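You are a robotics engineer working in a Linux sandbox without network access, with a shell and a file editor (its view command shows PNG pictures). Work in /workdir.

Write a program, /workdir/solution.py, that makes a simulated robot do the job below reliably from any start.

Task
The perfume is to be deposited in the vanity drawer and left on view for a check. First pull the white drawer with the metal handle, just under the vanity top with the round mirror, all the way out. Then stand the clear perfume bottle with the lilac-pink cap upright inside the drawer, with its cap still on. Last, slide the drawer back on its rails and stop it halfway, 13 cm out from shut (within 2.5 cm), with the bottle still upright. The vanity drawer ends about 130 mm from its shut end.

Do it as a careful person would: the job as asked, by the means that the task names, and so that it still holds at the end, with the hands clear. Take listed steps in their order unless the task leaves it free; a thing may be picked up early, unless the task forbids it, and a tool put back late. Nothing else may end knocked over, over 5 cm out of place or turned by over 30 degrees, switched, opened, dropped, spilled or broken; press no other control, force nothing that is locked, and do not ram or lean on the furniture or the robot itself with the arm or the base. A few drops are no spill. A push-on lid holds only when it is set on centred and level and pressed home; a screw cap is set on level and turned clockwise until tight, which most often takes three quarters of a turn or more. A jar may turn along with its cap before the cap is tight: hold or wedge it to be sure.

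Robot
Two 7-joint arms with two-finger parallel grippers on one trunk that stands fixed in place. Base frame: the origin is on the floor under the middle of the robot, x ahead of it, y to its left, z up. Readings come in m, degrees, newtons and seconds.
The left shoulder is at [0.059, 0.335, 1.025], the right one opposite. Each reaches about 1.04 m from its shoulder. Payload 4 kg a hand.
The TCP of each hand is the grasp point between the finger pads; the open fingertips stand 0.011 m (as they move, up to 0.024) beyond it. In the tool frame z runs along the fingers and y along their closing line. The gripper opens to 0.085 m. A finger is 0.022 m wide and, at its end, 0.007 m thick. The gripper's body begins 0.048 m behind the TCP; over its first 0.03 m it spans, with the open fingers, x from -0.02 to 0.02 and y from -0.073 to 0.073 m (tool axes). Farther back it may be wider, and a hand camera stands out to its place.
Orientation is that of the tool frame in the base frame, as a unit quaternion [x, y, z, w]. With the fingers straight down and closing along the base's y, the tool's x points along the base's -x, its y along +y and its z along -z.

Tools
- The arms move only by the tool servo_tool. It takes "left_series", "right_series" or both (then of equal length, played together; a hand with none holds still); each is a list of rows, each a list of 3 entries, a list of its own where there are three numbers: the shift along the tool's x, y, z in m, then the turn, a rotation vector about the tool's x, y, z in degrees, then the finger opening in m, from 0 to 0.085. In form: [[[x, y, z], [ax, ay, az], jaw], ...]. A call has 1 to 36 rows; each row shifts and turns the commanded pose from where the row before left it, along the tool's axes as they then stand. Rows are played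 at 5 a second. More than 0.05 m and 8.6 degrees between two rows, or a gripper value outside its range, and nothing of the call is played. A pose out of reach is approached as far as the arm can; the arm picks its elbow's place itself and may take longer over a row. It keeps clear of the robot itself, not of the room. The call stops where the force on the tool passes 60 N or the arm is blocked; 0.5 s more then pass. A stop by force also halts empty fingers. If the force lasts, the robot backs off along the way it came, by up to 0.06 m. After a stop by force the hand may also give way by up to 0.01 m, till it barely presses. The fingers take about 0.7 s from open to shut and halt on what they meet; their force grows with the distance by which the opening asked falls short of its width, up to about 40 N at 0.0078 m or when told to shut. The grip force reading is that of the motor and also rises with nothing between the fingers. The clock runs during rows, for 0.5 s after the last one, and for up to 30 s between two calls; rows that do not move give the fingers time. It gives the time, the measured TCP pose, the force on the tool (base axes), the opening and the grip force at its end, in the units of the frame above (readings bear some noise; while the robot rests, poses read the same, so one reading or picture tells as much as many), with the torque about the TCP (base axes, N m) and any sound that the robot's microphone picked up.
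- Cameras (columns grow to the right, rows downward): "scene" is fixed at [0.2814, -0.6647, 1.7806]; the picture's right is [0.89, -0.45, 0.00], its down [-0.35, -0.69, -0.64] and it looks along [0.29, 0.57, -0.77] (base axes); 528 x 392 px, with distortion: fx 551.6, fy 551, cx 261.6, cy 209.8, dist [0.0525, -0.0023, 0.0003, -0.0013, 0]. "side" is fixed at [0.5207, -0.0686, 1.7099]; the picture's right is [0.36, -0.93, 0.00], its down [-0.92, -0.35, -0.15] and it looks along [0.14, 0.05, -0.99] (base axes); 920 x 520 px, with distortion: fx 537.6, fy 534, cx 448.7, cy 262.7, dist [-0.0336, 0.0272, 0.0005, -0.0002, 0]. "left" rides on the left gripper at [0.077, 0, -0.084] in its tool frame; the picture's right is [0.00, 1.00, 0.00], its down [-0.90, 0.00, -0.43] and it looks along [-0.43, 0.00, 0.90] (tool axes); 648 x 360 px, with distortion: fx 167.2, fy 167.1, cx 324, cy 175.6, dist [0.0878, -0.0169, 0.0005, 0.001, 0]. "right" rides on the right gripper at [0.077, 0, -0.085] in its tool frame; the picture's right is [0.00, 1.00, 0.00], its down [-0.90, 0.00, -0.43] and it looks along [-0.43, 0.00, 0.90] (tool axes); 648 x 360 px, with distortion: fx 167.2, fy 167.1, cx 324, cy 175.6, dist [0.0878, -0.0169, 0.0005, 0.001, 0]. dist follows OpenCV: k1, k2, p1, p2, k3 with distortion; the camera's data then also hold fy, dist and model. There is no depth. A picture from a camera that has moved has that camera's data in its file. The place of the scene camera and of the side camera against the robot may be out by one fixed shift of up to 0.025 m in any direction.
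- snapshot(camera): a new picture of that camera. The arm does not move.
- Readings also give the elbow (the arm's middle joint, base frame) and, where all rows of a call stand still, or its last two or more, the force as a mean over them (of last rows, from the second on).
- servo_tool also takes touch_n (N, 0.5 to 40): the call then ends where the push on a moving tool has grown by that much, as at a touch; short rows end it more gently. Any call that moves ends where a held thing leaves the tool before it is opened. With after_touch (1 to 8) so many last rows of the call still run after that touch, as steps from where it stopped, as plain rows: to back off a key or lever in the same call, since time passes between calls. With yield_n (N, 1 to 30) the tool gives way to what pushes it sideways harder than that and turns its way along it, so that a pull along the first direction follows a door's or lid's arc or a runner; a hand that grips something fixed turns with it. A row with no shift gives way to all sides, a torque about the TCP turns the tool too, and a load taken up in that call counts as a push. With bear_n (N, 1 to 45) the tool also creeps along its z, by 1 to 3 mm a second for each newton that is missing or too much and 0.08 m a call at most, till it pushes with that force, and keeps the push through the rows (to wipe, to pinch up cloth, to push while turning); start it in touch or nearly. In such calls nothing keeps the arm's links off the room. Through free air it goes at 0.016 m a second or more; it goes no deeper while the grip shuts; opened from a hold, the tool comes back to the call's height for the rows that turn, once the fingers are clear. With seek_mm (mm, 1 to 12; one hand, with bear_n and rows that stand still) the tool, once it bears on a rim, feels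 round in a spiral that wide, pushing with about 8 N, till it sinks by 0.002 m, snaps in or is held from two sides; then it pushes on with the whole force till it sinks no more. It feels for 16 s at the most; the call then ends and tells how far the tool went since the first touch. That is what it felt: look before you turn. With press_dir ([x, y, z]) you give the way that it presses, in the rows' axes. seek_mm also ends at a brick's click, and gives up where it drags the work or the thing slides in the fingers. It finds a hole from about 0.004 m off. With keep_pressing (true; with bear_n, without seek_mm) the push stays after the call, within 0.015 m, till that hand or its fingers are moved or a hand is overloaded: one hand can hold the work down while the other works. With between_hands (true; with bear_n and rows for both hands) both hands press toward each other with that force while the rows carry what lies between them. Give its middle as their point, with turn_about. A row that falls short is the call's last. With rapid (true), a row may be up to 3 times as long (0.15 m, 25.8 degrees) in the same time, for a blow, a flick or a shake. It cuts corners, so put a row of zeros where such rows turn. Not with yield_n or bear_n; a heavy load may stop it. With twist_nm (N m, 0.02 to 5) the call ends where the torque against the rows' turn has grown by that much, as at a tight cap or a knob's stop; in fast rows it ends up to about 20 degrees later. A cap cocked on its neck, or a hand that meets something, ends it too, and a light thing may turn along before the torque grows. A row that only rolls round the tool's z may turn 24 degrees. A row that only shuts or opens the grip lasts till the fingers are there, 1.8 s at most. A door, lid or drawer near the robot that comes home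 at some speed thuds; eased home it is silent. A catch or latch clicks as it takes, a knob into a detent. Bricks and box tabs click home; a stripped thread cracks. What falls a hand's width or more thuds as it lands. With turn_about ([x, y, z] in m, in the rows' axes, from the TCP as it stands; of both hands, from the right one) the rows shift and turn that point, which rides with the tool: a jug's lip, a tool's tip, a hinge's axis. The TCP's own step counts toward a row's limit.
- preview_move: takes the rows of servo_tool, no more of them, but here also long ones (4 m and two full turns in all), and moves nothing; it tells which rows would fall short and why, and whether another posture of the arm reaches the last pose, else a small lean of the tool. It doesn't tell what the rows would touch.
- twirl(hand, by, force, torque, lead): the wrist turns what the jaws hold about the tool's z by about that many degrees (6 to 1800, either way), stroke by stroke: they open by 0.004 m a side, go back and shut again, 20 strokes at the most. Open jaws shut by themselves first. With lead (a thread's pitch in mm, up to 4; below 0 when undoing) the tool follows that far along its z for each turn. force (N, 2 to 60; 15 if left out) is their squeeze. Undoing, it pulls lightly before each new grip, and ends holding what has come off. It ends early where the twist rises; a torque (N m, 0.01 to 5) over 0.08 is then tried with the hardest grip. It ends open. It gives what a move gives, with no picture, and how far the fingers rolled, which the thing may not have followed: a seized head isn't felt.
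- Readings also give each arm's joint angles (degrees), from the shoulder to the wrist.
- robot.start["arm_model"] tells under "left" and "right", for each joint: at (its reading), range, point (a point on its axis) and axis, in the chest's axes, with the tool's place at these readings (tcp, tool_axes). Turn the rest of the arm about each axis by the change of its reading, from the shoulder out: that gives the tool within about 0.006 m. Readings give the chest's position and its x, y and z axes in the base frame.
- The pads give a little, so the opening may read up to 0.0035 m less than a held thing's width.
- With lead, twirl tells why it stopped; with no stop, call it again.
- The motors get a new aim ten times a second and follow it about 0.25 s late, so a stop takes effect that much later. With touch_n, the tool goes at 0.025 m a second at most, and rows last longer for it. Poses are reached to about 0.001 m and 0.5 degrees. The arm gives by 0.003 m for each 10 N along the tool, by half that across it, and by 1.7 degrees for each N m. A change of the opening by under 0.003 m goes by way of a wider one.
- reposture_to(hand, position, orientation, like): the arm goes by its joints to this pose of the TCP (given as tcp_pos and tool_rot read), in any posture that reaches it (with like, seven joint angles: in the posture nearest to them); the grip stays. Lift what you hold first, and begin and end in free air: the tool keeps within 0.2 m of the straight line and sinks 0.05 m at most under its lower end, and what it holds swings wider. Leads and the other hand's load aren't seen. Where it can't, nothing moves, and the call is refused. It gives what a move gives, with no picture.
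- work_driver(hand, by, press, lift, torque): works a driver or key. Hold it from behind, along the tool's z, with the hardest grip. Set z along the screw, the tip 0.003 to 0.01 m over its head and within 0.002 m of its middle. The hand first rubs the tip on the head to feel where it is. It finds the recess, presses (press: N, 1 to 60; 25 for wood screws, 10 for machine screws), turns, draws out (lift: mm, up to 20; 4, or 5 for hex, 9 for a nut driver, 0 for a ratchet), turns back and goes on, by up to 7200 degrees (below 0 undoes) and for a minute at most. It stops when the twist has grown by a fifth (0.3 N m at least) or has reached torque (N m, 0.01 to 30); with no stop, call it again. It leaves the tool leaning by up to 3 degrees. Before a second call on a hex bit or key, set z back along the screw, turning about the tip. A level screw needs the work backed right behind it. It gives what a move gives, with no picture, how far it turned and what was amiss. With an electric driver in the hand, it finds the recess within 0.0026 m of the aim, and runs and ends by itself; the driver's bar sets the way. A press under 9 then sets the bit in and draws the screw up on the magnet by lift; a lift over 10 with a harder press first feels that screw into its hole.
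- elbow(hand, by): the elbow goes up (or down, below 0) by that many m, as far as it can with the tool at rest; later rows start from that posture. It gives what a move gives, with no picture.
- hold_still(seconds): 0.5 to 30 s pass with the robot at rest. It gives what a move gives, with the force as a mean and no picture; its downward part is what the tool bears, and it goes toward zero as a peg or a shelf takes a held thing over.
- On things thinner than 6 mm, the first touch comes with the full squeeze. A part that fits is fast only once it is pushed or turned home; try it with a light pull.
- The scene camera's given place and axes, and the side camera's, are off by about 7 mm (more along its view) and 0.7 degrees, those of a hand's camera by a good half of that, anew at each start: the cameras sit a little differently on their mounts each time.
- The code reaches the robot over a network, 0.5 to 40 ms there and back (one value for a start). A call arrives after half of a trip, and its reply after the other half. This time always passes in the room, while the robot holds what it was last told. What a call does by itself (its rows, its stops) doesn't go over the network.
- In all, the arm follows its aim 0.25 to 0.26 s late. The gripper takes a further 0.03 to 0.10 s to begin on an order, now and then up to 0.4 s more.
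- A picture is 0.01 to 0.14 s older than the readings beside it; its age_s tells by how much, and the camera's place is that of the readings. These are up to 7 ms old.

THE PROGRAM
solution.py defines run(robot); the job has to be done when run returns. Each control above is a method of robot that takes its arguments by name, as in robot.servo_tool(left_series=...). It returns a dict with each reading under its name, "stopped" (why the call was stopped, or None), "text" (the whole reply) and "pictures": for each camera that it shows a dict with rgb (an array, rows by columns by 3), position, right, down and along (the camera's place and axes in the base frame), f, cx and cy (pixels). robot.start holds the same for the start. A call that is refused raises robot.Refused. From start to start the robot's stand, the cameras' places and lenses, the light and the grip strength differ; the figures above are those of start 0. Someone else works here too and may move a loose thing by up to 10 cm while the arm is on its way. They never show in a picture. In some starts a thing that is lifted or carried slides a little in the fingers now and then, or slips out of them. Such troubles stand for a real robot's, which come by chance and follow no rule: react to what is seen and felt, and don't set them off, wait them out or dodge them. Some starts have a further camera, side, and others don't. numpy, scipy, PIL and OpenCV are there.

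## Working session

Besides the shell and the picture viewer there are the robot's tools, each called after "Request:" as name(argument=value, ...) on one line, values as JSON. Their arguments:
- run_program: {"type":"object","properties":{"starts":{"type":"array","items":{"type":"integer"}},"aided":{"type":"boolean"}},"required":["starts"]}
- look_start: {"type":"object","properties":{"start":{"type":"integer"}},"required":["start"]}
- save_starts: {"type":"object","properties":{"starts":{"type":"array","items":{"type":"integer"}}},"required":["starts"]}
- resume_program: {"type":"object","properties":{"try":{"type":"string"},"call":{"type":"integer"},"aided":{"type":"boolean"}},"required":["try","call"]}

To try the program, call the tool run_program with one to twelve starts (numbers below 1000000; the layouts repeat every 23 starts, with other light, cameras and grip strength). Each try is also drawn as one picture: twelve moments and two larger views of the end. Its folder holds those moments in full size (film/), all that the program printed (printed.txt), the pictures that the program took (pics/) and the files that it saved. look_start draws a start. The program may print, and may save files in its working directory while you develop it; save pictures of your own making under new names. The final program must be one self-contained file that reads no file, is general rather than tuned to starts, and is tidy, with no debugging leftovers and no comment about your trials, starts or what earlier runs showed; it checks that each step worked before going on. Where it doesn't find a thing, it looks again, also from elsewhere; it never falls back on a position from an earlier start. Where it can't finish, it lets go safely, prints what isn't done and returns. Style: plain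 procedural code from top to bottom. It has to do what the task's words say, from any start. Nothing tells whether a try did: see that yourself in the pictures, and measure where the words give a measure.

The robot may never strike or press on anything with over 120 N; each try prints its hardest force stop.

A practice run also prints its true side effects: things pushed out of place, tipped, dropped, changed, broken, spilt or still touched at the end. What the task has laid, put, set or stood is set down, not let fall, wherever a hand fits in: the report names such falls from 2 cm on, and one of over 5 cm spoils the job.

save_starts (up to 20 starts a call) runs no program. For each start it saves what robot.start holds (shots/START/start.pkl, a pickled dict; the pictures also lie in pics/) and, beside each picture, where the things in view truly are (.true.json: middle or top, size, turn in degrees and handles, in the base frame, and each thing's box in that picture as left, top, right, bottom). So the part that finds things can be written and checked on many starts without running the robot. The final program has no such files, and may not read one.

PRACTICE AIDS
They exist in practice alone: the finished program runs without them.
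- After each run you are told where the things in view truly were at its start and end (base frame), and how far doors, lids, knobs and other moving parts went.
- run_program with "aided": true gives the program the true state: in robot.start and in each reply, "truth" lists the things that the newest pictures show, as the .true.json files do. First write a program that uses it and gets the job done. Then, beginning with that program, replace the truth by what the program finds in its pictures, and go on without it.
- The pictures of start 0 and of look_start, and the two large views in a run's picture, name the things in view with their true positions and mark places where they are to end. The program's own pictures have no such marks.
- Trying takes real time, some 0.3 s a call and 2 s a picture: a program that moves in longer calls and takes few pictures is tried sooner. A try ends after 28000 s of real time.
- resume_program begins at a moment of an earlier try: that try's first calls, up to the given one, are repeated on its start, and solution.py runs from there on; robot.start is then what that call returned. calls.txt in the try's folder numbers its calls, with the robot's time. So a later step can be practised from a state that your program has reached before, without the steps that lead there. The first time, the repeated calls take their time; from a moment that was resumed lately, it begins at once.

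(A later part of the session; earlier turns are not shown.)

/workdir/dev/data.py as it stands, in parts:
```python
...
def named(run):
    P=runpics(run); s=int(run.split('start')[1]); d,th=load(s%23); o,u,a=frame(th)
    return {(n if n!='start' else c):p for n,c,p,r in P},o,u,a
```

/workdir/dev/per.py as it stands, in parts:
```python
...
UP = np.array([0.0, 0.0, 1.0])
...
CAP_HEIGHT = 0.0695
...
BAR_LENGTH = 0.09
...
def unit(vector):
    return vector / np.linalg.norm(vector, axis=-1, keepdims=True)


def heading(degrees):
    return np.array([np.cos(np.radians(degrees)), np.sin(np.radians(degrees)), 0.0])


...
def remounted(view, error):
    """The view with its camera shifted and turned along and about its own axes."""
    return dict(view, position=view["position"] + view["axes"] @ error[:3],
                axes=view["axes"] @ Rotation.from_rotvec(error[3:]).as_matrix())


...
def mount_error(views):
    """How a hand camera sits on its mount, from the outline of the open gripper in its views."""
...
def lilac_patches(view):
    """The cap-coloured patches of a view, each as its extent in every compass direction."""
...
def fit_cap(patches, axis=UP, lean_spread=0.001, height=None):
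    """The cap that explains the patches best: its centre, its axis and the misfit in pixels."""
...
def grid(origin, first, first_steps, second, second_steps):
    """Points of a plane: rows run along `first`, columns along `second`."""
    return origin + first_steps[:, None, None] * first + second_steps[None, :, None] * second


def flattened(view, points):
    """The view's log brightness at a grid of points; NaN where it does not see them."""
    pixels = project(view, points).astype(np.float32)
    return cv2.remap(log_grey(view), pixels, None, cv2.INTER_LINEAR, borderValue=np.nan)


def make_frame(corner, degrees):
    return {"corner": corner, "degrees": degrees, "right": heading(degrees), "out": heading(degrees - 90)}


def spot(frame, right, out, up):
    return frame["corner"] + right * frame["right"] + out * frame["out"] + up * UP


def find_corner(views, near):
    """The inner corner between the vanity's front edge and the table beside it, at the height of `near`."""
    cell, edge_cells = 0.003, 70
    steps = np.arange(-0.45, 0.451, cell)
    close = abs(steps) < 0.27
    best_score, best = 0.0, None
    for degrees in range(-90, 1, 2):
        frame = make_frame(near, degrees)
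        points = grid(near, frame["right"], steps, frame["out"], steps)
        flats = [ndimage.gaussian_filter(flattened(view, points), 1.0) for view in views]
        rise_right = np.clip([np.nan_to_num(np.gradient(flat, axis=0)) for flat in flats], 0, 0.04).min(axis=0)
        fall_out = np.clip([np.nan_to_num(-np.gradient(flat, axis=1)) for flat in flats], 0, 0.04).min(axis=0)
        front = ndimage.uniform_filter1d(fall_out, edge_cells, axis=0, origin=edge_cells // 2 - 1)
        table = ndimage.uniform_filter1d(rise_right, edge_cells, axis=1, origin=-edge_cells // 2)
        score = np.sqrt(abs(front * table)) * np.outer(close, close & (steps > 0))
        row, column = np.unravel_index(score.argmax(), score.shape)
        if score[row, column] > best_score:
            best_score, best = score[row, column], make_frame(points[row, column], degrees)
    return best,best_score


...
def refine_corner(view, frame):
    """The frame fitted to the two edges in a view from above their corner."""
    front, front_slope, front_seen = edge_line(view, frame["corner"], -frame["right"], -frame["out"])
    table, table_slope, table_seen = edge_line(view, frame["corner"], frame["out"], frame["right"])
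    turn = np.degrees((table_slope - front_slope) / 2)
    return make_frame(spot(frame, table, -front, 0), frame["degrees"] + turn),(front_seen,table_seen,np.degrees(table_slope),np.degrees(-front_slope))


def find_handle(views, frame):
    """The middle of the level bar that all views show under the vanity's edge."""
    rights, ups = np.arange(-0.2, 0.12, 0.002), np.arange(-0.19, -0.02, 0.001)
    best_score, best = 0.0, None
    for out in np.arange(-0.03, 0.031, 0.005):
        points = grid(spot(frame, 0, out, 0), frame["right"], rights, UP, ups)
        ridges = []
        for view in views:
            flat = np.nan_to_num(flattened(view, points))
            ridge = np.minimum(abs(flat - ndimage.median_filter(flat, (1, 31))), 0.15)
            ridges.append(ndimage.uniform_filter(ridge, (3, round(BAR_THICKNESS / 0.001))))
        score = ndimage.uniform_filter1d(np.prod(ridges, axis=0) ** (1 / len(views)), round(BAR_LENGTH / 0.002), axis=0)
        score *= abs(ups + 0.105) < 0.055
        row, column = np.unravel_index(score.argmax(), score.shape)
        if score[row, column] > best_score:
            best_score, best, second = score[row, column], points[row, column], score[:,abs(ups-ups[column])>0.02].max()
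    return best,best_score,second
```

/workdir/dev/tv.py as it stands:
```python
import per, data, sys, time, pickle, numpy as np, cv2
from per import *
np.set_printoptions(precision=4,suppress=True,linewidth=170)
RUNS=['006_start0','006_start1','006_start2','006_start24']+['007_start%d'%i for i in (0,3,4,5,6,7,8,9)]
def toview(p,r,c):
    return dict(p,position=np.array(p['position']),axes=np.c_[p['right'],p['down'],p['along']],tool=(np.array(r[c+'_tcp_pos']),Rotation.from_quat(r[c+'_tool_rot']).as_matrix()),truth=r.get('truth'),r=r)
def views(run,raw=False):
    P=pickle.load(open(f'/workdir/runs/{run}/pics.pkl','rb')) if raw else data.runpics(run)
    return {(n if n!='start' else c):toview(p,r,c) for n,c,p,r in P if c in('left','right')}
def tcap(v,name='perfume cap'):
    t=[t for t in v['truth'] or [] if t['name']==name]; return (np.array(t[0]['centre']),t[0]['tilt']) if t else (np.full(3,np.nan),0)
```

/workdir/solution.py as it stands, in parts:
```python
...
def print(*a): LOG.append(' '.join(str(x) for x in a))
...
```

```bash
cd /workdir/dev && cat > c8.py <<'E'
from tv import *
def fh(views,o,u,a,mode):
    rights, ups = np.arange(-0.17, 0.14, 0.002), np.arange(0.57, 0.73, 0.001)
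    best=(0,)
    for out in np.arange(-0.04, 0.031, 0.0025):
        points = grid(o+out*a, u, rights, UP, ups); R=[]
        for v in views:
            flat=np.nan_to_num(flattened(v,points))
            if mode==0: r=np.minimum(abs(flat-ndimage.median_filter(flat,(1,21))),0.3); r=ndimage.uniform_filter(r,(3,11))
            if mode==1: r=np.minimum(abs(ndimage.gaussian_filter1d(flat,1.0,axis=1,order=1)),0.1); r=ndimage.uniform_filter(r,(3,13))
            if mode==2: r=np.minimum(abs(ndimage.gaussian_filter1d(flat,1.5,axis=1,order=2)),0.05); r=ndimage.uniform_filter(r,(3,11))
            if mode==3: r=np.clip(flat-ndimage.grey_opening(flat,(1,11)),0,0.3); r=ndimage.uniform_filter(r,(3,5))
            R.append(r)
        sc=ndimage.uniform_filter1d(np.prod(R,0)**(1/len(views)),45,axis=0)*(abs(ups-0.65)<0.055)
        i,j=np.unravel_index(sc.argmax(),sc.shape)
        if sc[i,j]>best[0]: best=(sc[i,j],rights[i]*1e3,out*1e3,ups[j]*1e3,sc[:,abs(ups-ups[j])>0.02].max()/sc[i,j])
    return '%.3f %3.0f %3.0f %3.0f %.2f |'%best
for run in RUNS[1:]:
    V=views(run); _,o,u,a=data.named(run)
    print(*[fh([V[n] for n in('h1','h2','h3')],o,u,a,m) for m in range(4)])
E
python c8.py
```

```text
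0.127  10 -25 647 0.27 | 0.048  -4  -7 656 0.32 | 0.021  -2  -7 658 0.27 | 0.131 -10   3 659 0.22 |
0.118  18 -27 646 0.31 | 0.049   2 -10 656 0.34 | 0.021   2 -10 656 0.32 | 0.133 -10   0 658 0.20 |
0.109  10 -25 647 0.32 | 0.043  -4 -10 654 0.37 | 0.017  -8  -5 658 0.32 | 0.119 -14   0 657 0.17 |
0.123  12 -25 648 0.32 | 0.051  -2  -7 657 0.34 | 0.023  -4  -5 659 0.32 | 0.140  -8   3 659 0.25 |
0.120  14 -25 648 0.33 | 0.048   0 -10 654 0.48 | 0.021  -2  -7 658 0.47 | 0.124 -10   3 659 0.34 |
0.104  12 -27 646 0.34 | 0.041  -4 -10 653 0.41 | 0.016   0 -17 652 0.42 | 0.083 -12   3 658 0.37 |
0.125  14 -27 646 0.30 | 0.046   2 -12 654 0.46 | 0.020  -4  -5 658 0.42 | 0.107 -12   3 658 0.38 |
0.125  12 -27 647 0.32 | 0.048  -2 -10 656 0.38 | 0.021  -2 -10 656 0.38 | 0.129 -16   0 658 0.28 |
0.116  12 -27 648 0.37 | 0.047  -2 -10 657 0.38 | 0.020  -2 -10 657 0.35 | 0.123 -12   0 659 0.22 |
0.128  10 -22 648 0.21 | 0.048   0 -10 654 0.45 | 0.021  -4  -5 658 0.43 | 0.120 -10   0 658 0.29 |
0.137  14 -25 648 0.31 | 0.050   0 -10 655 0.35 | 0.022   0 -10 657 0.33 | 0.124  -8   3 659 0.29 |
```

```bash
cd /workdir/dev && python - <<'E'
s=open('per.py').read()
s=s[:s.index("def find_handle")]
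s=s.replace("    return best,best_score\n","    return best if best_score > 0.02 else None\n")
s=s.replace("""    return make_frame(spot(frame, table, -front, 0), frame["degrees"] + turn),(front_seen,table_seen,np.degrees(table_slope),np.degrees(-front_slope))""",
"""    if min(front_seen, table_seen) < 0.5 or abs(table_slope + front_slope) > 0.04:
        return None
    return make_frame(spot(frame, table, -front, 0), frame["degrees"] + turn)""")
s+='''def find_handle(views, frame):
    """The middle of the level bar that all views show under the vanity's edge, or None."""
    rights, ups = np.arange(-0.2, 0.12, 0.002), np.arange(-0.19, -0.02, 0.001)
    best_score, best = 0.025, None
    for out in np.arange(-0.03, 0.031, 0.0025):
        points = grid(spot(frame, 0, out, 0), frame["right"], rights, UP, ups)
        busy = []
        for view in views:
            slope = np.nan_to_num(ndimage.gaussian_filter1d(flattened(view, points), 1.0, axis=1, order=1))
            busy.append(abs(ndimage.uniform_filter(np.minimum(abs(slope), 0.1), (3, 13))))
        score = ndimage.uniform_filter1d(np.prod(busy, axis=0) ** (1 / len(views)), round(BAR_LENGTH / 0.002), axis=0)
        score *= abs(ups + 0.105) < 0.055
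        row, column = np.unravel_index(score.argmax(), score.shape)
        if score[row, column] > best_score:
            best_score, best = score[row, column], points[row, column]
    return best


def match_cap(views, lean_spread=0.001):
    """Centre and axis of the cap on which all views agree, or None."""
    fits = [fit_cap(patches, lean_spread=lean_spread) for patches in itertools.product(*map(lilac_patches, views))]
    fits = [fit for fit in fits if fit[2] < 1.2]
    return min(fits, key=lambda fit: fit[2])[:2] if fits else None
'''
open('per.py','w').write(s)
E
cat > act.py <<'E'


class NotDone(Exception):
    pass


LOOKOUTS = [((0.60, 0.17, 1.03), (0.58, 0.00, 1.00)), ((0.55, 0.05, 1.04), (0.54, 0.22, 1.04)),
            ((0.62, -0.10, 1.03), (0.65, 0.07, 1.03)), ((0.45, 0.30, 1.05), (0.47, 0.12, 1.05))]
LEFT_POSTURE = [0, 30, -20, 95, 0, 40, 20]
OPEN = 0.085
HALFWAY = 0.13
DRAWER_FLOOR = -0.174
GRASP_HEIGHT = 0.038
CARRY_HEIGHT = 0.03
WRIST_LENGTH = 0.31
WRIST_REACH = 0.725


def tool_axes(z, x):
    z = unit(z)
    x = unit(x - z * (x @ z))
    return np.c_[x, np.cross(z, x), z]


def leaning(degrees, lean):
    """Fingers down, leaning towards a heading, with the camera on the upper side."""
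    return tool_axes(heading(degrees) * np.sin(np.radians(lean)) - UP * np.cos(np.radians(lean)), heading(degrees))


def facing_drawer(frame, dip):
    """Fingers one above the other, pointing at the drawer from the side away from the table."""
    z = heading(frame["degrees"] + 70) * np.cos(np.radians(dip)) - UP * np.sin(np.radians(dip))
    return tool_axes(z, np.cross(UP, z))


def tilt_of(axis):
    return np.degrees(np.arccos(np.clip(axis[2], -1, 1)))


def pose(bot, hand):
    reading = bot["reading"]
    return np.array(reading[hand + "_tcp_pos"]), Rotation.from_quat(reading[hand + "_tool_rot"]).as_matrix()


def opening(bot, hand):
    return bot["reading"][hand + "_opening"]


def move(bot, hand, target, axes=None, step=0.04, **guards):
    """Move a hand along a straight line; True if something stopped it on the way."""
    place, turn = pose(bot, hand)
    swing = Rotation.from_matrix(turn.T @ (turn if axes is None else axes)).as_rotvec()
    count = int(max(1, np.ceil(np.linalg.norm(target - place) / step), np.ceil(np.degrees(np.linalg.norm(swing)) / 7.5)))
    rows = []
    for _ in range(count):
        rows.append([(turn.T @ (target - place) / count).tolist(), np.degrees(swing / count).tolist(), bot["jaw"][hand]])
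        turn = turn @ Rotation.from_rotvec(swing / count).as_matrix()
    for first in range(0, count, 36):
        bot["reading"] = bot["robot"].servo_tool(**{hand + "_series": rows[first:first + 36]}, **guards)
        if bot["reading"]["stopped"]:
            return True
    return False


def travel(bot, hand, target, axes=None):
    """Move a hand through what should be free air."""
    if move(bot, hand, np.array(target), axes):
        raise NotDone(f"the {hand} arm was stopped on its way ({bot['reading']['stopped']})")


def set_jaw(bot, hand, width, **guards):
    bot["jaw"][hand] = float(width)
    rows = [[[0, 0, 0], [0, 0, 0], float(width)]] * 4
    bot["reading"] = bot["robot"].servo_tool(**{hand + "_series": rows}, **guards)


def raw_view(bot, hand):
    bot["reading"] = bot["robot"].snapshot(camera=hand)
    picture = bot["reading"]["pictures"][hand]
    return dict(picture, position=np.array(picture["position"]), tool=pose(bot, hand),
                axes=np.c_[picture["right"], picture["down"], picture["along"]])


def look(bot, hand):
    return remounted(raw_view(bot, hand), bot["mount"][hand])


def calibrated_views(bot, hand, places, axes):
    """Views from several places with the hand open; they also tell how its camera sits."""
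    views = []
    for place in places:
        travel(bot, hand, place, axes)
        views.append(raw_view(bot, hand))
    bot["open_views"][hand] += views
    bot["mount"][hand] = mount_error(bot["open_views"][hand])
    return [remounted(view, bot["mount"][hand]) for view in views]


def survey(bot):
    """Find the vanity's frame and the perfume cap with the left hand's camera."""
    travel(bot, "right", (0.45, -0.30, 1.00))
    travel(bot, "left", (0.47, 0.20, 1.05))
    bot["reading"] = bot["robot"].reposture_to(
        hand="left", position=[0.55, 0.20, 1.03], like=LEFT_POSTURE,
        orientation=Rotation.from_matrix(leaning(-30, 25)).as_quat().tolist())
    for places in LOOKOUTS:
        views = calibrated_views(bot, "left", places, leaning(-30, 25))
        cap = match_cap(views)
        frame = cap and find_corner(views, cap[0] - CAP_HEIGHT * UP)
        if not frame:
            continue
        above, = calibrated_views(bot, "left", [spot(frame, -0.03, -0.005, 0.18)], leaning(frame["degrees"], 25))
        cap = match_cap([remounted(view, bot["mount"]["left"]) for view in bot["open_views"]["left"][-3:]])
        if not cap:
            continue
        frame["corner"][2] = cap[0][2] - CAP_HEIGHT
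        frame = refine_corner(above, frame)
        if frame:
            return frame, cap[0]
    raise NotDone("the vanity and the perfume were not found")


def holds_handle(bot):
    return bot["jaw"]["right"] == 0 and 0.005 < opening(bot, "right") < 0.02


def take_handle(bot, frame):
    """Find the handle, press the front gently so that the drawer is surely shut, and grip the bar."""
    axes = facing_drawer(frame, 15)
    travel(bot, "right", spot(frame, -0.135, 0.25, 0.105), facing_drawer(frame, 35))
    for aside in (0.0, -0.03, 0.015):
        set_jaw(bot, "right", OPEN)
        places = [spot(frame, right + aside, out, up)
                  for right, out, up in ((-0.105, 0.12, -0.025), (-0.085, 0.09, -0.135), (-0.075, 0.06, -0.085))]
        handle = find_handle(calibrated_views(bot, "right", places, axes), frame)
        if handle is None:
            continue
        aim = handle - 0.018 * frame["right"]
        bot["jaw"]["right"] = 0.04
        travel(bot, "right", aim - 0.045 * axes[:, 2], axes)
        if move(bot, "right", aim + 0.03 * axes[:, 2], axes, step=0.005, touch_n=6):
            move(bot, "right", pose(bot, "right")[0] - 0.006 * axes[:, 2])
            set_jaw(bot, "right", 0, yield_n=3)
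            if holds_handle(bot):
                return
        leave_handle(bot)
    raise NotDone("the drawer's handle could not be gripped")


def leave_handle(bot):
    set_jaw(bot, "right", 0.04)
    place, axes = pose(bot, "right")
    travel(bot, "right", place - 0.08 * axes[:, 2])


def pull_drawer_out(bot, frame):
    """Pull until the drawer stays at its stop; returns the hand's place with the drawer shut."""
    shut = pose(bot, "right")[0]
    for _ in range(5):
        before = pose(bot, "right")[0]
        stopped = move(bot, "right", before + 0.3 * frame["out"], step=0.01, touch_n=12, yield_n=5)
        if not holds_handle(bot):
            raise NotDone("the handle slipped out of the fingers")
        if stopped and np.linalg.norm(pose(bot, "right")[0] - before) < 0.005:
            break
    else:
        raise NotDone("the drawer's stop was not found")
    if drawer_out(bot, frame, shut) < 1.7 * HALFWAY:
        raise NotDone("the drawer sticks before it is all the way out")
    return shut


def drawer_out(bot, frame, shut):
    return (pose(bot, "right")[0] - shut) @ frame["out"]


def slide_drawer_halfway(bot, frame, shut):
    runner = unit(pose(bot, "right")[0] - shut)
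    for _ in range(3):
        move(bot, "right", shut + HALFWAY * runner, step=0.008, touch_n=15)
        if holds_handle(bot) and abs(drawer_out(bot, frame, shut) - HALFWAY) < 0.005:
            return
    raise NotDone("the drawer does not slide back to halfway")


def find_bottle(bot, frame, near):
    """Centre and axis of the cap, looked for around a place first and then over the vanity and the drawer."""
    right = np.clip((near - frame["corner"]) @ frame["right"], -0.2, -0.03)
    out = np.clip((near - frame["corner"]) @ frame["out"], -0.12, 0.12)
    places = [(right - 0.05, out + 0.05), (right - 0.05, out - 0.03), (-0.15, -0.05), (-0.15, 0.05), (-0.08, 0.13), (-0.05, 0.05), (-0.25, 0.0), (-0.3, -0.08)]
    bot["jaw"]["left"] = OPEN
    views = []
    for right, out in places:
        travel(bot, "left", spot(frame, right, out, 0.15), leaning(frame["degrees"], 30))
        views.append(look(bot, "left"))
        cap = len(views) > 1 and match_cap(views[-2:], lean_spread=1.0)
        if cap:
            return cap
    raise NotDone("the perfume is nowhere to be seen")


def standing_cap(view, level):
    """The centre of the cap of a bottle that stands on a level, from one view, or None."""
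    fits = [fit_cap([patch], height=level + CAP_HEIGHT) for patch in lilac_patches(view)]
    fits = [(misfit * np.linalg.norm(centre - view["position"]) / view["f"], centre) for centre, _, misfit in fits]
    fits = [fit for fit in fits if fit[0] < 0.002]
    return min(fits, key=lambda fit: fit[0])[1] if fits else None


def reaching_lean(bot, frame, target):
    """The steepest way of the left hand that reaches a place, as heading and lean."""
    shoulder = np.add(bot["robot"].start["arm_model"]["left"]["point"][1], bot["robot"].start["chest position"])
    for lean, swivel in ((30, 0), (35, 0), (40, 0), (45, 0), (45, 15), (50, 15), (55, 15), (55, 25)):
        if np.linalg.norm(target - WRIST_LENGTH * leaning(frame["degrees"] + swivel, lean)[:, 2] - shoulder) < WRIST_REACH:
            return frame["degrees"] + swivel, lean
    raise NotDone("the perfume is out of reach")


def grip_bottle(bot, frame, cap):
    """Close the left hand on the body of the standing bottle; returns the hand's heading and lean, or None."""
    top = frame["corner"][2]
    for _ in range(4):
        body = np.r_[cap[:2], top + GRASP_HEIGHT]
        way = reaching_lean(bot, frame, body)
        axes = leaning(*way)
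        travel(bot, "left", body - 0.1 * axes[:, 2] + 0.015 * UP, axes)
        planned, cap = cap, standing_cap(look(bot, "left"), top)
        if cap is None:
            return None
        if np.linalg.norm(cap - planned) < 0.008:
            break
    else:
        return None
    body = np.r_[cap[:2], top + GRASP_HEIGHT]
    before = pose(bot, "left")[0]
    touched = move(bot, "left", body, axes, step=0.01, touch_n=5)
    cap = standing_cap(look(bot, "left"), top)
    if not touched and cap is not None and np.linalg.norm(cap[:2] - body[:2]) < 0.008:
        move(bot, "left", np.r_[cap[:2], body[2]], axes)
        set_jaw(bot, "left", 0)
        if 0.022 < opening(bot, "left") < 0.048:
            return way
        set_jaw(bot, "left", OPEN)
    travel(bot, "left", before, axes)
    return None


def held_bottle(bot):
    """Foot and axis of the bottle in the left hand, or None if it is no longer there."""
    if opening(bot, "left") < 0.012:
        return None
    for _ in range(3):
        view = look(bot, "left")
        fits = [fit_cap([patch], lean_spread=0.3) for patch in lilac_patches(view)]
        fits = [fit for fit in fits if np.linalg.norm(fit[0] - view["tool"][0]) < 0.06 and fit[2] < 3]
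        if fits:
            centre, axis, _ = min(fits, key=lambda fit: fit[2])
            return centre - CAP_HEIGHT * axis, axis
    return None


def well_held(bot, bottle):
    foot, axis = bottle
    return pose(bot, "left")[0][2] - foot[2] < GRASP_HEIGHT + 0.012 and tilt_of(axis) < 12


def carry(bot, foot, target, axes):
    """Move the held bottle's foot to a target while the hand turns to new axes."""
    place, turn = pose(bot, "left")
    move(bot, "left", target - axes @ turn.T @ (foot - place), axes, step=0.02)
    return held_bottle(bot)


def set_down(bot, level):
    """Lower the bottle by touch until it rests on a level, then open the fingers and lift them off it."""
    for _ in range(4):
        bottle = held_bottle(bot)
        if bottle is None:
            return
        place = pose(bot, "left")[0]
        gap = bottle[0][2] - level
        if move(bot, "left", place - (max(gap, 0) + 0.015) * UP, step=0.004, touch_n=2.5):
            bottle = held_bottle(bot)
            if bottle is None or bottle[0][2] - level < 0.012:
                return
    raise NotDone("the bottle could not be brought to rest")


def release_bottle(bot, frame):
    set_jaw(bot, "left", max(opening(bot, "left"), 0.027) + 0.015)
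    place = pose(bot, "left")[0]
    clear = max(place[2], frame["corner"][2]) + 0.08
    move(bot, "left", place + 0.08 * UP, step=0.01, touch_n=8)
    travel(bot, "left", np.r_[place[:2], clear])


def put_on_vanity(bot, frame, bottle, nearer):
    """Stand the held bottle on the vanity top, where it is or at a place within easy reach."""
    foot, axis = bottle
    axes = pose(bot, "left")[1]
    if tilt_of(axis) > 12:
        axes = Rotation.from_rotvec(unit(np.cross(axis, UP)) * np.radians(tilt_of(axis))).as_matrix() @ axes
    target = spot(frame, -0.01, -0.07, 0.02) if nearer else np.r_[foot[:2], max(foot[2], frame["corner"][2] + 0.005)]
    if carry(bot, foot, target, axes):
        set_down(bot, frame["corner"][2])


def move_bottle(bot, frame, way, pulled, fussy):
    """Take the gripped bottle to the drawer, or stand it down for a better grip; returns when it is to be let go."""
    move(bot, "left", pose(bot, "left")[0] + CARRY_HEIGHT * UP, step=0.01)
    bottle = held_bottle(bot)
    if bottle is None:
        return
    if way[1] > 35 or (fussy and not well_held(bot, bottle)):
        put_on_vanity(bot, frame, bottle, nearer=way[1] > 35)
        return
    axes = leaning(frame["degrees"] - 45, way[1])
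    right, out = -0.051 + 0.001 * (way[1] - 30), pulled - 0.097
    bottle = carry(bot, bottle[0], spot(frame, right, -0.05, CARRY_HEIGHT), pose(bot, "left")[1])
    if bottle and fussy and not well_held(bot, bottle):
        put_on_vanity(bot, frame, bottle, nearer=False)
        return
    bottle = bottle and carry(bot, bottle[0], spot(frame, right, out, CARRY_HEIGHT), axes)
    if bottle and tilt_of(bottle[1]) > 18:
        put_on_vanity(bot, frame, bottle, nearer=True)
        return
    if bottle and not move(bot, "left", spot(frame, right, out, DRAWER_FLOOR + 0.125), axes, step=0.02):
        set_down(bot, frame["corner"][2] + DRAWER_FLOOR)


def stands_at(cap, level):
    return tilt_of(cap[1]) < 15 and abs(cap[0][2] - CAP_HEIGHT - level) < 0.018


def stand_bottle_in_drawer(bot, frame, near, pulled):
    """Returns the centre of the cap once the bottle is seen standing in the drawer."""
    top = frame["corner"][2]
    for attempt in range(8):
        cap = find_bottle(bot, frame, near)
        if stands_at(cap, top + DRAWER_FLOOR):
            return cap[0]
        if not stands_at(cap, top):
            raise NotDone("the perfume has fallen over")
        way = grip_bottle(bot, frame, cap[0])
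        near = cap[0]
        if way:
            move_bottle(bot, frame, way, pulled, fussy=attempt < 4)
            near = pose(bot, "left")[0]
            release_bottle(bot, frame)
    raise NotDone("the perfume could not be brought into the drawer")


def let_go(bot):
    pass


def run(robot):
    bot = {"robot": robot, "reading": robot.start, "jaw": {"left": OPEN, "right": OPEN},
           "mount": {}, "open_views": {"left": [], "right": []}}
    try:
        frame, cap = survey(bot)
        take_handle(bot, frame)
        shut = pull_drawer_out(bot, frame)
        pulled = drawer_out(bot, frame, shut)
        cap = stand_bottle_in_drawer(bot, frame, cap, pulled)
        slide_drawer_halfway(bot, frame, shut)
        leave_handle(bot)
        after = find_bottle(bot, frame, cap - (pulled - HALFWAY) * frame["out"])
        out = pulled + (after[0] - cap) @ frame["out"]
        if not stands_at(after, frame["corner"][2] + DRAWER_FLOOR) or abs(out - HALFWAY) > 0.02:
            raise NotDone("the bottle is not where it should stand")
        print(f"Done: the perfume stands in the drawer, which is {1000 * out:.0f} mm out.")
    except (NotDone, robot.Refused) as trouble:
        let_go(bot)
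        print(f"Not done: {trouble}.")
E
cat > wrap.py <<'E'


# ---- development wrapper ----
import pickle, inspect, functools
np.set_printoptions(precision=4, suppress=True, linewidth=200)
LOG, PICS = [], []
def _short(x):
    if isinstance(x, dict): return {k: _short(v) for k, v in x.items() if k in ('corner', 'degrees')}
    if isinstance(x, (tuple, list)): return [_short(v) for v in x if not (isinstance(v, dict) and 'corner' not in v)]
    if isinstance(x, np.ndarray): return np.round(x, 4).tolist() if x.size < 7 else '..'
    if isinstance(x, float): return round(float(x), 4)
    return x
def _trace(f):
    @functools.wraps(f)
    def g(*a, **k):
        r = f(*a, **k); LOG.append(f'> {f.__name__} {_short(r)}'); return r
    return g
for _n in 'mount_error match_cap find_corner refine_corner find_handle standing_cap reaching_lean held_bottle well_held grip_bottle drawer_out put_on_vanity set_down'.split():
    if _n in globals(): globals()[_n] = _trace(globals()[_n])
class Rec:
    def __init__(s, r): s.r = r; s.start = r.start; s.Refused = r.Refused; s.n = 0
    def __getattr__(s, name):
        def call(**k):
            who = '/'.join(f.function for f in inspect.stack()[1:6] if f.function not in ('g', 'move', 'run', '_run', 'raw_view', 'look', 'travel'))[:40]
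            r = getattr(s.r, name)(**k); s.n += 1
            if name == 'preview_move': LOG.append(f'{s.n} preview {r["text"][:200]}'); return r
            h = k.get('hand') or k.get('camera') or ('left' if 'left_series' in k else 'right')
            if name == 'snapshot':
                PICS.append((str(s.n), h, r['pictures'][h], {q: v for q, v in r.items() if q != 'pictures'}))
                t = [f"{t['name'][8:]} {t['centre']} y{t['yaw']} t{t['tilt']}" for t in r.get('truth') or [] if t['name'].startswith('perfume')]
                LOG.append(f'{s.n} snap {h} {who} {t}')
            else:
                LOG.append(f"{s.n} t{r['t']} {h[0]} {who} p{r[h+'_tcp_pos']} F{r[h+'_contact_force']} T{r[h+'_wrist_torque']} o{r[h+'_opening']} g{r[h+'_grasp_force']} {(r['stopped'] or '')[:110]}")
            return r
        return call
_run = run
def run(robot):
    try: _run(Rec(robot))
    finally:
        open('log.txt', 'w').write('\n'.join(LOG) + '\n'); pickle.dump(PICS, open('pics.pkl', 'wb'))
E
cat per.py act.py wrap.py > ../solution.py; python -c "import sys; sys.path.insert(0,'..'); import solution"; df -h /workdir | tail -1; du -sh ../runs
```

```text
/dev/vda        252G  2.2G   79G   3% /
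604M	../runs
```

Request:
run_program(starts=[10], aided=true)

```text
start 10: the program crashed; ended at 11 s after 5 calls; force stops 0; side effects: none; picture: runs/008_start10/film.png
truly, at the start (base frame, m): vanity drawer middle [0.895, 0.197, 0.626], slid to 0.0 (shut 0.0, open 0.26); perfume bottle middle [0.859, 0.167, 0.788], turned -45.0 degrees; dropper teat middle [0.564, 0.33, 0.77], slid to -0.0 (shut 0.0, open 0.002); dropper teat middle [0.561, 0.333, 0.77], slid to -0.0 (shut 0.0, open 0.002); dropper teat middle [0.618, 0.303, 0.766], slid to -0.0 (shut 0.0, open 0.002); dropper teat middle [0.615, 0.305, 0.765], slid to -0.0 (shut 0.0, open 0.002); long dropper middle [0.607, 0.381, 0.763], turned -42.0 degrees; large amber bottle middle [0.583, 0.42, 0.811], turned -45.0 degrees; begun small amber bottle middle [0.633, 0.36, 0.784], turned -45.0 degrees; short dropper middle [0.642, 0.333, 0.765], turned -42.0 degrees; dropper teat middle [0.665, 0.257, 0.765], slid to -0.0 (shut 0.0, open 0.002); dropper teat middle [0.667, 0.255, 0.766], slid to -0.0 (shut 0.0, open 0.002); unused small amber bottle middle [0.69, 0.307, 0.784], turned 5.0 degrees; short dropper middle [0.692, 0.285, 0.765], turned -41.0 degrees; unused small amber bottle middle [0.741, 0.254, 0.784], turned 55.0 degrees; dropper teat middle [0.726, 0.21, 0.765], slid to -0.0 (shut 0.0, open 0.002)
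truly, at the end (base frame, m): vanity drawer middle [0.895, 0.197, 0.626], slid to 0.0 (shut 0.0, open 0.26); perfume bottle middle [0.859, 0.167, 0.788], turned -45.0 degrees; dropper teat middle [0.667, 0.255, 0.766], slid to -0.0 (shut 0.0, open 0.002); dropper teat middle [0.618, 0.303, 0.766], slid to -0.0 (shut 0.0, open 0.002); short dropper middle [0.692, 0.285, 0.765], turned -41.0 degrees; dropper teat middle [0.728, 0.208, 0.766], slid to -0.0 (shut 0.0, open 0.002); unused small amber bottle middle [0.69, 0.307, 0.784], turned 5.0 degrees; unused small amber bottle middle [0.741, 0.254, 0.784], turned 55.0 degrees; short dropper middle [0.642, 0.333, 0.765], turned -42.0 degrees; short dropper middle [0.755, 0.236, 0.765], turned -46.0 degrees; dropper teat middle [0.564, 0.33, 0.77], slid to -0.0 (shut 0.0, open 0.002); begun small amber bottle middle [0.633, 0.36, 0.784], turned -45.0 degrees; long dropper middle [0.607, 0.381, 0.763], turned -42.0 degrees; perfume cap middle [0.859, 0.167, 0.825], turned -45.0 degrees; large amber bottle middle [0.583, 0.42, 0.811], turned -45.0 degrees; dropper teat middle [0.937, -0.067, 0.885], slid to -0.0 (shut 0.0, open 0.002)
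truly, parts that move: vanity drawer slides from 0 (shut) to 260 (open) mm: 0 at the start, 0 to 0 on the way, 0 at the end; dropper teat slides from 0 (shut) to 2 (open) mm: -0 at the start, -0 to -0 on the way, -0 at the end
Traceback (most recent call last):
  File "solution.py", line 664, in run
    try: _run(Rec(robot))
         ~~~~^^^^^^^^^^^^
  File "solution.py", line 612, in run
    frame, cap = survey(bot)
                 ~~~~~~^^^^^
  File "solution.py", line 358, in survey
    views = calibrated_views(bot, "left", places, leaning(-30, 25))
  File "solution.py", line 344, in calibrated_views
    views.append(raw_view(bot, hand))
                 ~~~~~~~~^^^^^^^^^^^
  File "solution.py", line 331, in raw_view
    return dict(picture, position=np.array(picture["position"]), tool=pose(bot, hand),
                                                                      ~~~~^^^^^^^^^^^
  File "solution.py", line 293, in pose
    return np.array(reading[hand + "_tcp_pos"]), Rotation.from_quat(reading[hand + "_tool_rot"]).as_matrix()
                    ~~~~~~~^^^^^^^^^^^^^^^^^^^
KeyError: 'left_tcp_pos'
```

```bash
cd /workdir/dev && python - <<'E'
s=open('act.py').read()
s=s.replace('''    bot["reading"] = bot["robot"].snapshot(camera=hand)
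    picture = bot["reading"]["pictures"][hand]
''','''    picture = bot["robot"].snapshot(camera=hand)["pictures"][hand]
''')
open('act.py','w').write(s)
s=open('wrap.py').read()
s=s.replace("{q: v for q, v in r.items() if q != 'pictures'}))","dict(s.last, truth=r.get('truth'))))").replace("            else:\n","            else:\n                s.last = {q: v for q, v in r.items() if q not in ('pictures', 'truth')}\n")
open('wrap.py','w').write(s)
E
cat per.py act.py wrap.py > ../solution.py
```

```text
(no output)
```

Request:
run_program(starts=[10], aided=true)

```text
start 10: the program ran to its end; ended at 90 s after 57 calls; force stops 0; side effects: none; picture: runs/009_start10/film.png
truly, at the start (base frame, m): vanity drawer middle [0.895, 0.197, 0.626], slid to 0.0 (shut 0.0, open 0.26); perfume bottle middle [0.859, 0.167, 0.788], turned -45.0 degrees; dropper teat middle [0.564, 0.33, 0.77], slid to -0.0 (shut 0.0, open 0.002); dropper teat middle [0.561, 0.333, 0.77], slid to -0.0 (shut 0.0, open 0.002); dropper teat middle [0.618, 0.303, 0.766], slid to -0.0 (shut 0.0, open 0.002); dropper teat middle [0.615, 0.305, 0.765], slid to -0.0 (shut 0.0, open 0.002); long dropper middle [0.607, 0.381, 0.763], turned -42.0 degrees; large amber bottle middle [0.583, 0.42, 0.811], turned -45.0 degrees; begun small amber bottle middle [0.633, 0.36, 0.784], turned -45.0 degrees; short dropper middle [0.642, 0.333, 0.765], turned -42.0 degrees; dropper teat middle [0.665, 0.257, 0.765], slid to -0.0 (shut 0.0, open 0.002); dropper teat middle [0.667, 0.255, 0.766], slid to -0.0 (shut 0.0, open 0.002); unused small amber bottle middle [0.69, 0.307, 0.784], turned 5.0 degrees; short dropper middle [0.692, 0.285, 0.765], turned -41.0 degrees; unused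 small amber bottle middle [0.741, 0.254, 0.784], turned 55.0 degrees; dropper teat middle [0.726, 0.21, 0.765], slid to -0.0 (shut 0.0, open 0.002)
truly, at the end (base frame, m): vanity drawer middle [0.804, 0.105, 0.626], slid to 0.1296 (shut 0.0, open 0.26); perfume bottle middle [0.741, 0.057, 0.614], turned -90.0 degrees; dropper teat middle [0.728, 0.208, 0.766], slid to -0.0 (shut 0.0, open 0.002); short dropper middle [0.755, 0.236, 0.765], turned -46.0 degrees; perfume cap middle [0.741, 0.057, 0.651], turned -90.0 degrees; unused small amber bottle middle [0.741, 0.254, 0.784], turned 55.0 degrees; dropper teat middle [0.667, 0.255, 0.766], slid to -0.0 (shut 0.0, open 0.002); short dropper middle [0.692, 0.285, 0.765], turned -41.0 degrees; unused small amber bottle middle [0.69, 0.307, 0.784], turned 5.0 degrees; dropper teat middle [0.618, 0.303, 0.766], slid to -0.0 (shut 0.0, open 0.002); short dropper middle [0.642, 0.333, 0.765], turned -42.0 degrees; dropper teat middle [0.937, -0.067, 0.885], slid to -0.0 (shut 0.0, open 0.002); dropper teat middle [0.94, -0.07, 0.885], slid to -0.0 (shut 0.0, open 0.002); labelled stock bottle's dropper middle [0.938, -0.068, 0.818], turned -50.0 degrees; begun small amber bottle middle [0.633, 0.36, 0.784], turned -45.0 degrees; large labelled serum bottle middle [0.938, -0.068, 0.811], turned -50.0 degrees
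truly, parts that move: vanity drawer slides from 0 (shut) to 260 (open) mm: 0 at the start, 0 to 260 on the way, 129.6 at the end; dropper teat slides from 0 (shut) to 2 (open) mm: -0 at the start, -0 to -0 on the way, -0 at the end
Done: the perfume stands in the drawer, which is 130 mm out.
```

```bash
cd /workdir && cut -c1-230 runs/009_start10/log.txt | sed 's/, /,/g'
```

```text
1 t1.4 r survey p[0.4497,-0.2992,1.0024] F[0.1,-0.6,-0.2] T[-0.02,-0.02,0.01] o0.0851 g0.2 
2 t2.9 l survey p[0.4697,0.2013,1.0504] F[0.7,0.5,-0.7] T[-0.02,0.03,0.01] o0.0855 g0.0 
3 t9.9 l survey/<module>/_run_code p[0.5503,0.1996,1.0304] F[0.3,0.1,-0.3] T[0.01,-0.01,-0.01] o0.0855 g0.1 
4 t10.8 l calibrated_views/survey p[0.5994,0.1708,1.0286] F[1.2,-0.4,0.5] T[0.01,0.05,0.03] o0.0855 g0.0 
5 snap left calibrated_views/survey ['bottle [0.859,0.167,0.788] y-45.0 t0','cap [0.859,0.167,0.825] y-45.0 t0']
6 t12.3 l calibrated_views/survey p[0.5819,0.0014,1.0001] F[-0.5,0.2,0.3] T[0.01,0.02,0.03] o0.0855 g0.0 
7 snap left calibrated_views/survey ['bottle [0.859,0.167,0.788] y-45.0 t0','cap [0.859,0.167,0.825] y-45.0 t0']
> mount_error [-0.0016,0.0016,0.0002,-0.0027,0.0086,-0.0109]
> match_cap [[0.8603,0.1664,0.8226],[-0.0,-0.0,1.0]]
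> find_corner {'corner': [0.7966,0.0486,0.7531],'degrees': -44}
8 t16.7 l calibrated_views/survey p[0.7753,0.0689,0.9334] F[-0.8,0.5,0.4] T[0.05,-0.06,-0.02] o0.0855 g0.0 
9 snap left calibrated_views/survey ['bottle [0.859,0.167,0.788] y-45.0 t0','cap [0.859,0.167,0.825] y-45.0 t0']
> mount_error [-0.0016,0.0017,0.0003,-0.0023,0.009,-0.011]
> match_cap [[0.8598,0.1663,0.823],[-0.0,-0.0,1.0]]
> refine_corner {'corner': [0.7963,0.0483,0.7535],'degrees': -43.8683}
10 t20.7 r take_handle p[0.526,-0.0398,0.8564] F[0.5,0.3,0.3] T[0.06,0.0,-0.01] o0.0851 g0.0 
11 t22.0 r set_jaw/take_handle/<module> p[0.526,-0.0398,0.8562] F[-0.8,0.1,0.6] T[0.04,0.0,0.0] o0.0851 g0.0 
12 t23.5 r calibrated_views/take_handle p[0.6366,0.0353,0.7298] F[-0.1,0.4,0.5] T[0.0,0.02,-0.04] o0.0851 g0.0 
13 snap right calibrated_views/take_handle ['bottle [0.859,0.167,0.788] y-45.0 t0','cap [0.859,0.167,0.825] y-45.0 t0']
14 t24.8 r calibrated_views/take_handle p[0.6739,0.0427,0.6163] F[0.6,0.4,-0.8] T[0.01,0.02,-0.01] o0.0851 g0.0 
15 snap right calibrated_views/take_handle ['bottle [0.859,0.167,0.788] y-45.0 t0','cap [0.859,0.167,0.825] y-45.0 t0']
16 t25.7 r calibrated_views/take_handle p[0.7006,0.0579,0.6696] F[0.8,-0.2,-0.4] T[0.02,-0.07,0.03] o0.0851 g0.0 
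17 snap right calibrated_views/take_handle ['bottle [0.859,0.167,0.788] y-45.0 t0','cap [0.859,0.167,0.825] y-45.0 t0']
> mount_error [-0.0018,-0.0005,-0.0007,-0.0039,0.0072,-0.003]
> find_handle [0.7862,0.0754,0.6535]
18 t27.9 r take_handle p[0.733,0.0679,0.6664] F[-0.3,0.6,0.3] T[-0.02,-0.01,0.01] o0.0405 g0.0 
19 t30.2 r take_handle/<module> p[0.7617,0.08,0.6565] F[-0.9,-0.7,0.3] T[0.04,-0.02,-0.02] o0.0405 g0.0 stopped in row 9 (right hand): the force on the tool changed by as much as was asked; the commanded pose now l
20 t30.9 r take_handle/<module> p[0.757,0.0788,0.6574] F[-0.8,0.1,-0.3] T[-0.01,-0.02,-0.01] o0.0405 g0.1 
21 t32.6 r set_jaw/take_handle/<module> p[0.7566,0.078,0.6572] F[-1.7,-3.4,0.2] T[-0.36,-0.29,0.25] o0.0109 g26.5 
22 t44.1 r pull_drawer_out/<module> p[0.5727,-0.1062,0.6569] F[-0.4,0.7,0.0] T[0.04,-0.09,0.04] o0.0096 g27.0 stopped in row 29 (right hand): the force on the tool changed by as much as was asked; the commanded pose now 
23 t45.1 r pull_drawer_out/<module> p[0.5728,-0.1061,0.6569] F[0.4,1.3,0.6] T[0.0,-0.15,-0.06] o0.0096 g26.0 stopped in row 2 (right hand): the force on the tool changed by as much as was asked; the commanded pose now l
> drawer_out 0.2601
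> drawer_out 0.2601
24 t46.2 l find_bottle/stand_bottle_in_drawer p[0.7808,0.1564,0.9054] F[-0.3,-0.1,-0.1] T[0.07,-0.02,0.0] o0.0855 g0.0 
25 snap left find_bottle/stand_bottle_in_drawer ['bottle [0.859,0.167,0.788] y-45.0 t0','cap [0.859,0.167,0.825] y-45.0 t0']
26 t47.3 l find_bottle/stand_bottle_in_drawer p[0.8406,0.2178,0.9011] F[0.3,-0.3,0.3] T[0.07,0.0,0.01] o0.0855 g0.1 
27 snap left find_bottle/stand_bottle_in_drawer ['bottle [0.859,0.167,0.788] y-45.0 t0','cap [0.859,0.167,0.825] y-45.0 t0']
> match_cap [[0.8593,0.1657,0.8237],[0.0139,0.0217,0.9997]]
> reaching_lean [-43.8683,30]
28 t48.3 l grip_bottle/stand_bottle_in_drawer p[0.8221,0.2023,0.8931] F[0.3,0.6,-0.3] T[-0.01,-0.04,0.01] o0.0855 g0.0 
29 snap left grip_bottle/stand_bottle_in_drawer ['bottle [0.859,0.167,0.788] y-45.0 t0','cap [0.859,0.167,0.825] y-45.0 t0']
> standing_cap [0.8592,0.1657,0.823]
30 t53.5 l grip_bottle/stand_bottle_in_drawer p[0.8597,0.1642,0.7926] F[0.4,-0.1,0.1] T[0.01,-0.04,0.04] o0.0855 g0.1 
31 snap left grip_bottle/stand_bottle_in_drawer ['bottle [0.859,0.167,0.788] y-45.0 t0','cap [0.859,0.167,0.825] y-45.0 t0']
> standing_cap [0.8589,0.1662,0.8232]
32 t54.3 l grip_bottle/stand_bottle_in_drawer p[0.8596,0.166,0.7928] F[0.2,0.0,-0.7] T[0.02,0.01,0.03] o0.0855 g0.1 
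33 t56.2 l set_jaw/grip_bottle/stand_bottle_in_draw p[0.8591,0.1661,0.7924] F[-0.9,-0.1,0.4] T[-0.02,0.01,-0.01] o0.0263 g26.6 
> grip_bottle [-43.8683,30]
34 t57.5 l move_bottle/stand_bottle_in_drawer p[0.8599,0.1651,0.8212] F[0.3,-0.1,0.0] T[-0.01,0.0,-0.02] o0.0263 g26.9 
35 snap left held_bottle/move_bottle ['bottle [0.86,0.165,0.817] y-45.0 t0','cap [0.86,0.165,0.854] y-45.0 t0']
> held_bottle [[0.8601,0.1669,0.7852],[0.0064,-0.0346,0.9994]]
> well_held True
36 t59.1 l carry/move_bottle/stand_bottle_in_drawer p[0.7942,0.1183,0.821] F[-0.7,0.5,-0.5] T[-0.02,0.03,0.02] o0.0263 g26.7 
37 snap left held_bottle/carry ['bottle [0.794,0.118,0.817] y-45.0 t0','cap [0.794,0.118,0.854] y-45.0 t0']
> held_bottle [[0.7932,0.1202,0.7854],[0.0229,-0.0408,0.9989]]
> well_held True
38 t62.0 l carry/move_bottle/stand_bottle_in_drawer p[0.6431,-0.0349,0.8192] F[0.8,-0.3,-1.6] T[-0.03,0.01,-0.01] o0.0263 g27.0 
39 snap left held_bottle/carry ['bottle [0.643,-0.035,0.815] y-90.0 t1','cap [0.643,-0.035,0.852] y-90.0 t1']
> held_bottle [[0.644,-0.0313,0.7837],[-0.0114,-0.0647,0.9978]]
40 t63.9 l move_bottle/stand_bottle_in_drawer p[0.6497,-0.0348,0.7013] F[0.9,-0.7,-0.4] T[0.0,0.0,0.02] o0.0263 g27.3 
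41 snap left held_bottle/set_down ['bottle [0.65,-0.035,0.697] y-90.0 t0','cap [0.65,-0.035,0.734] y-90.0 t0']
> held_bottle [[0.6518,-0.0312,0.6653],[-0.0286,-0.0621,0.9977]]
42 t69.3 l set_down/move_bottle/stand_bottle_in_dra p[0.649,-0.0354,0.6187] F[-0.3,0.1,1.0] T[-0.01,0.04,-0.05] o0.0263 g26.3 stopped in row 24 (left hand): the force on the tool changed by as much as was asked; the commande
43 snap left held_bottle/set_down ['bottle [0.649,-0.035,0.614] y-90.0 t0','cap [0.649,-0.036,0.652] y-90.0 t0']
> held_bottle [[0.6492,-0.0335,0.5826],[-0.0121,-0.0401,0.9991]]
> set_down None
44 t70.9 l set_jaw/release_bottle/stand_bottle_in_d p[0.649,-0.0354,0.6188] F[0.7,0.0,0.4] T[0.01,0.02,0.01] o0.042 g0.1 
45 t74.7 l release_bottle/stand_bottle_in_drawer p[0.6497,-0.0358,0.6995] F[0.3,-0.4,0.3] T[0.01,-0.02,0.01] o0.042 g0.0 
46 t76.0 l release_bottle/stand_bottle_in_drawer p[0.647,-0.037,0.8343] F[-0.2,0.1,0.4] T[0.03,0.03,0.0] o0.042 g0.1 
47 t78.0 l find_bottle/stand_bottle_in_drawer p[0.6091,-0.0035,0.9025] F[-0.2,0.0,0.8] T[0.01,0.03,0.02] o0.0852 g0.1 
48 snap left find_bottle/stand_bottle_in_drawer ['bottle [0.649,-0.035,0.614] y-90.0 t0','cap [0.649,-0.035,0.651] y-90.0 t0']
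49 t79.0 l find_bottle/stand_bottle_in_drawer p[0.6644,0.0506,0.904] F[-0.4,0.0,-0.6] T[0.05,0.02,0.02] o0.0852 g0.1 
50 snap left find_bottle/stand_bottle_in_drawer ['bottle [0.649,-0.035,0.614] y-90.0 t0','cap [0.649,-0.035,0.651] y-90.0 t0']
> match_cap [[0.6496,-0.0369,0.6521],[-0.0053,0.0372,0.9993]]
51 t84.9 r slide_drawer_halfway/<module> p[0.665,-0.0139,0.6569] F[0.2,-2.5,-0.5] T[-0.09,-0.02,-0.06] o0.0096 g26.9 
> drawer_out 0.1297
52 t86.4 r set_jaw/leave_handle/<module> p[0.6653,-0.0131,0.6568] F[-0.1,-0.3,0.0] T[0.0,0.0,-0.02] o0.0405 g0.1 
53 t87.3 r leave_handle p[0.5956,-0.049,0.678] F[-0.5,0.7,-0.8] T[0.01,-0.02,0.0] o0.0405 g0.1 
54 t88.0 l find_bottle p[0.6683,0.0547,0.9041] F[-0.5,0.8,0.1] T[0.03,-0.01,0.0] o0.0852 g0.1 
55 snap left find_bottle ['bottle [0.741,0.057,0.614] y-90.0 t0','cap [0.741,0.057,0.651] y-90.0 t0']
56 t90.0 l find_bottle p[0.7225,0.1114,0.9016] F[-0.1,0.2,-0.2] T[0.01,-0.03,-0.02] o0.0852 g0.0 
57 snap left find_bottle ['bottle [0.741,0.057,0.614] y-90.0 t0','cap [0.741,0.057,0.651] y-90.0 t0']
> match_cap [[0.741,0.0559,0.6512],[0.0212,-0.0068,0.9998]]
```

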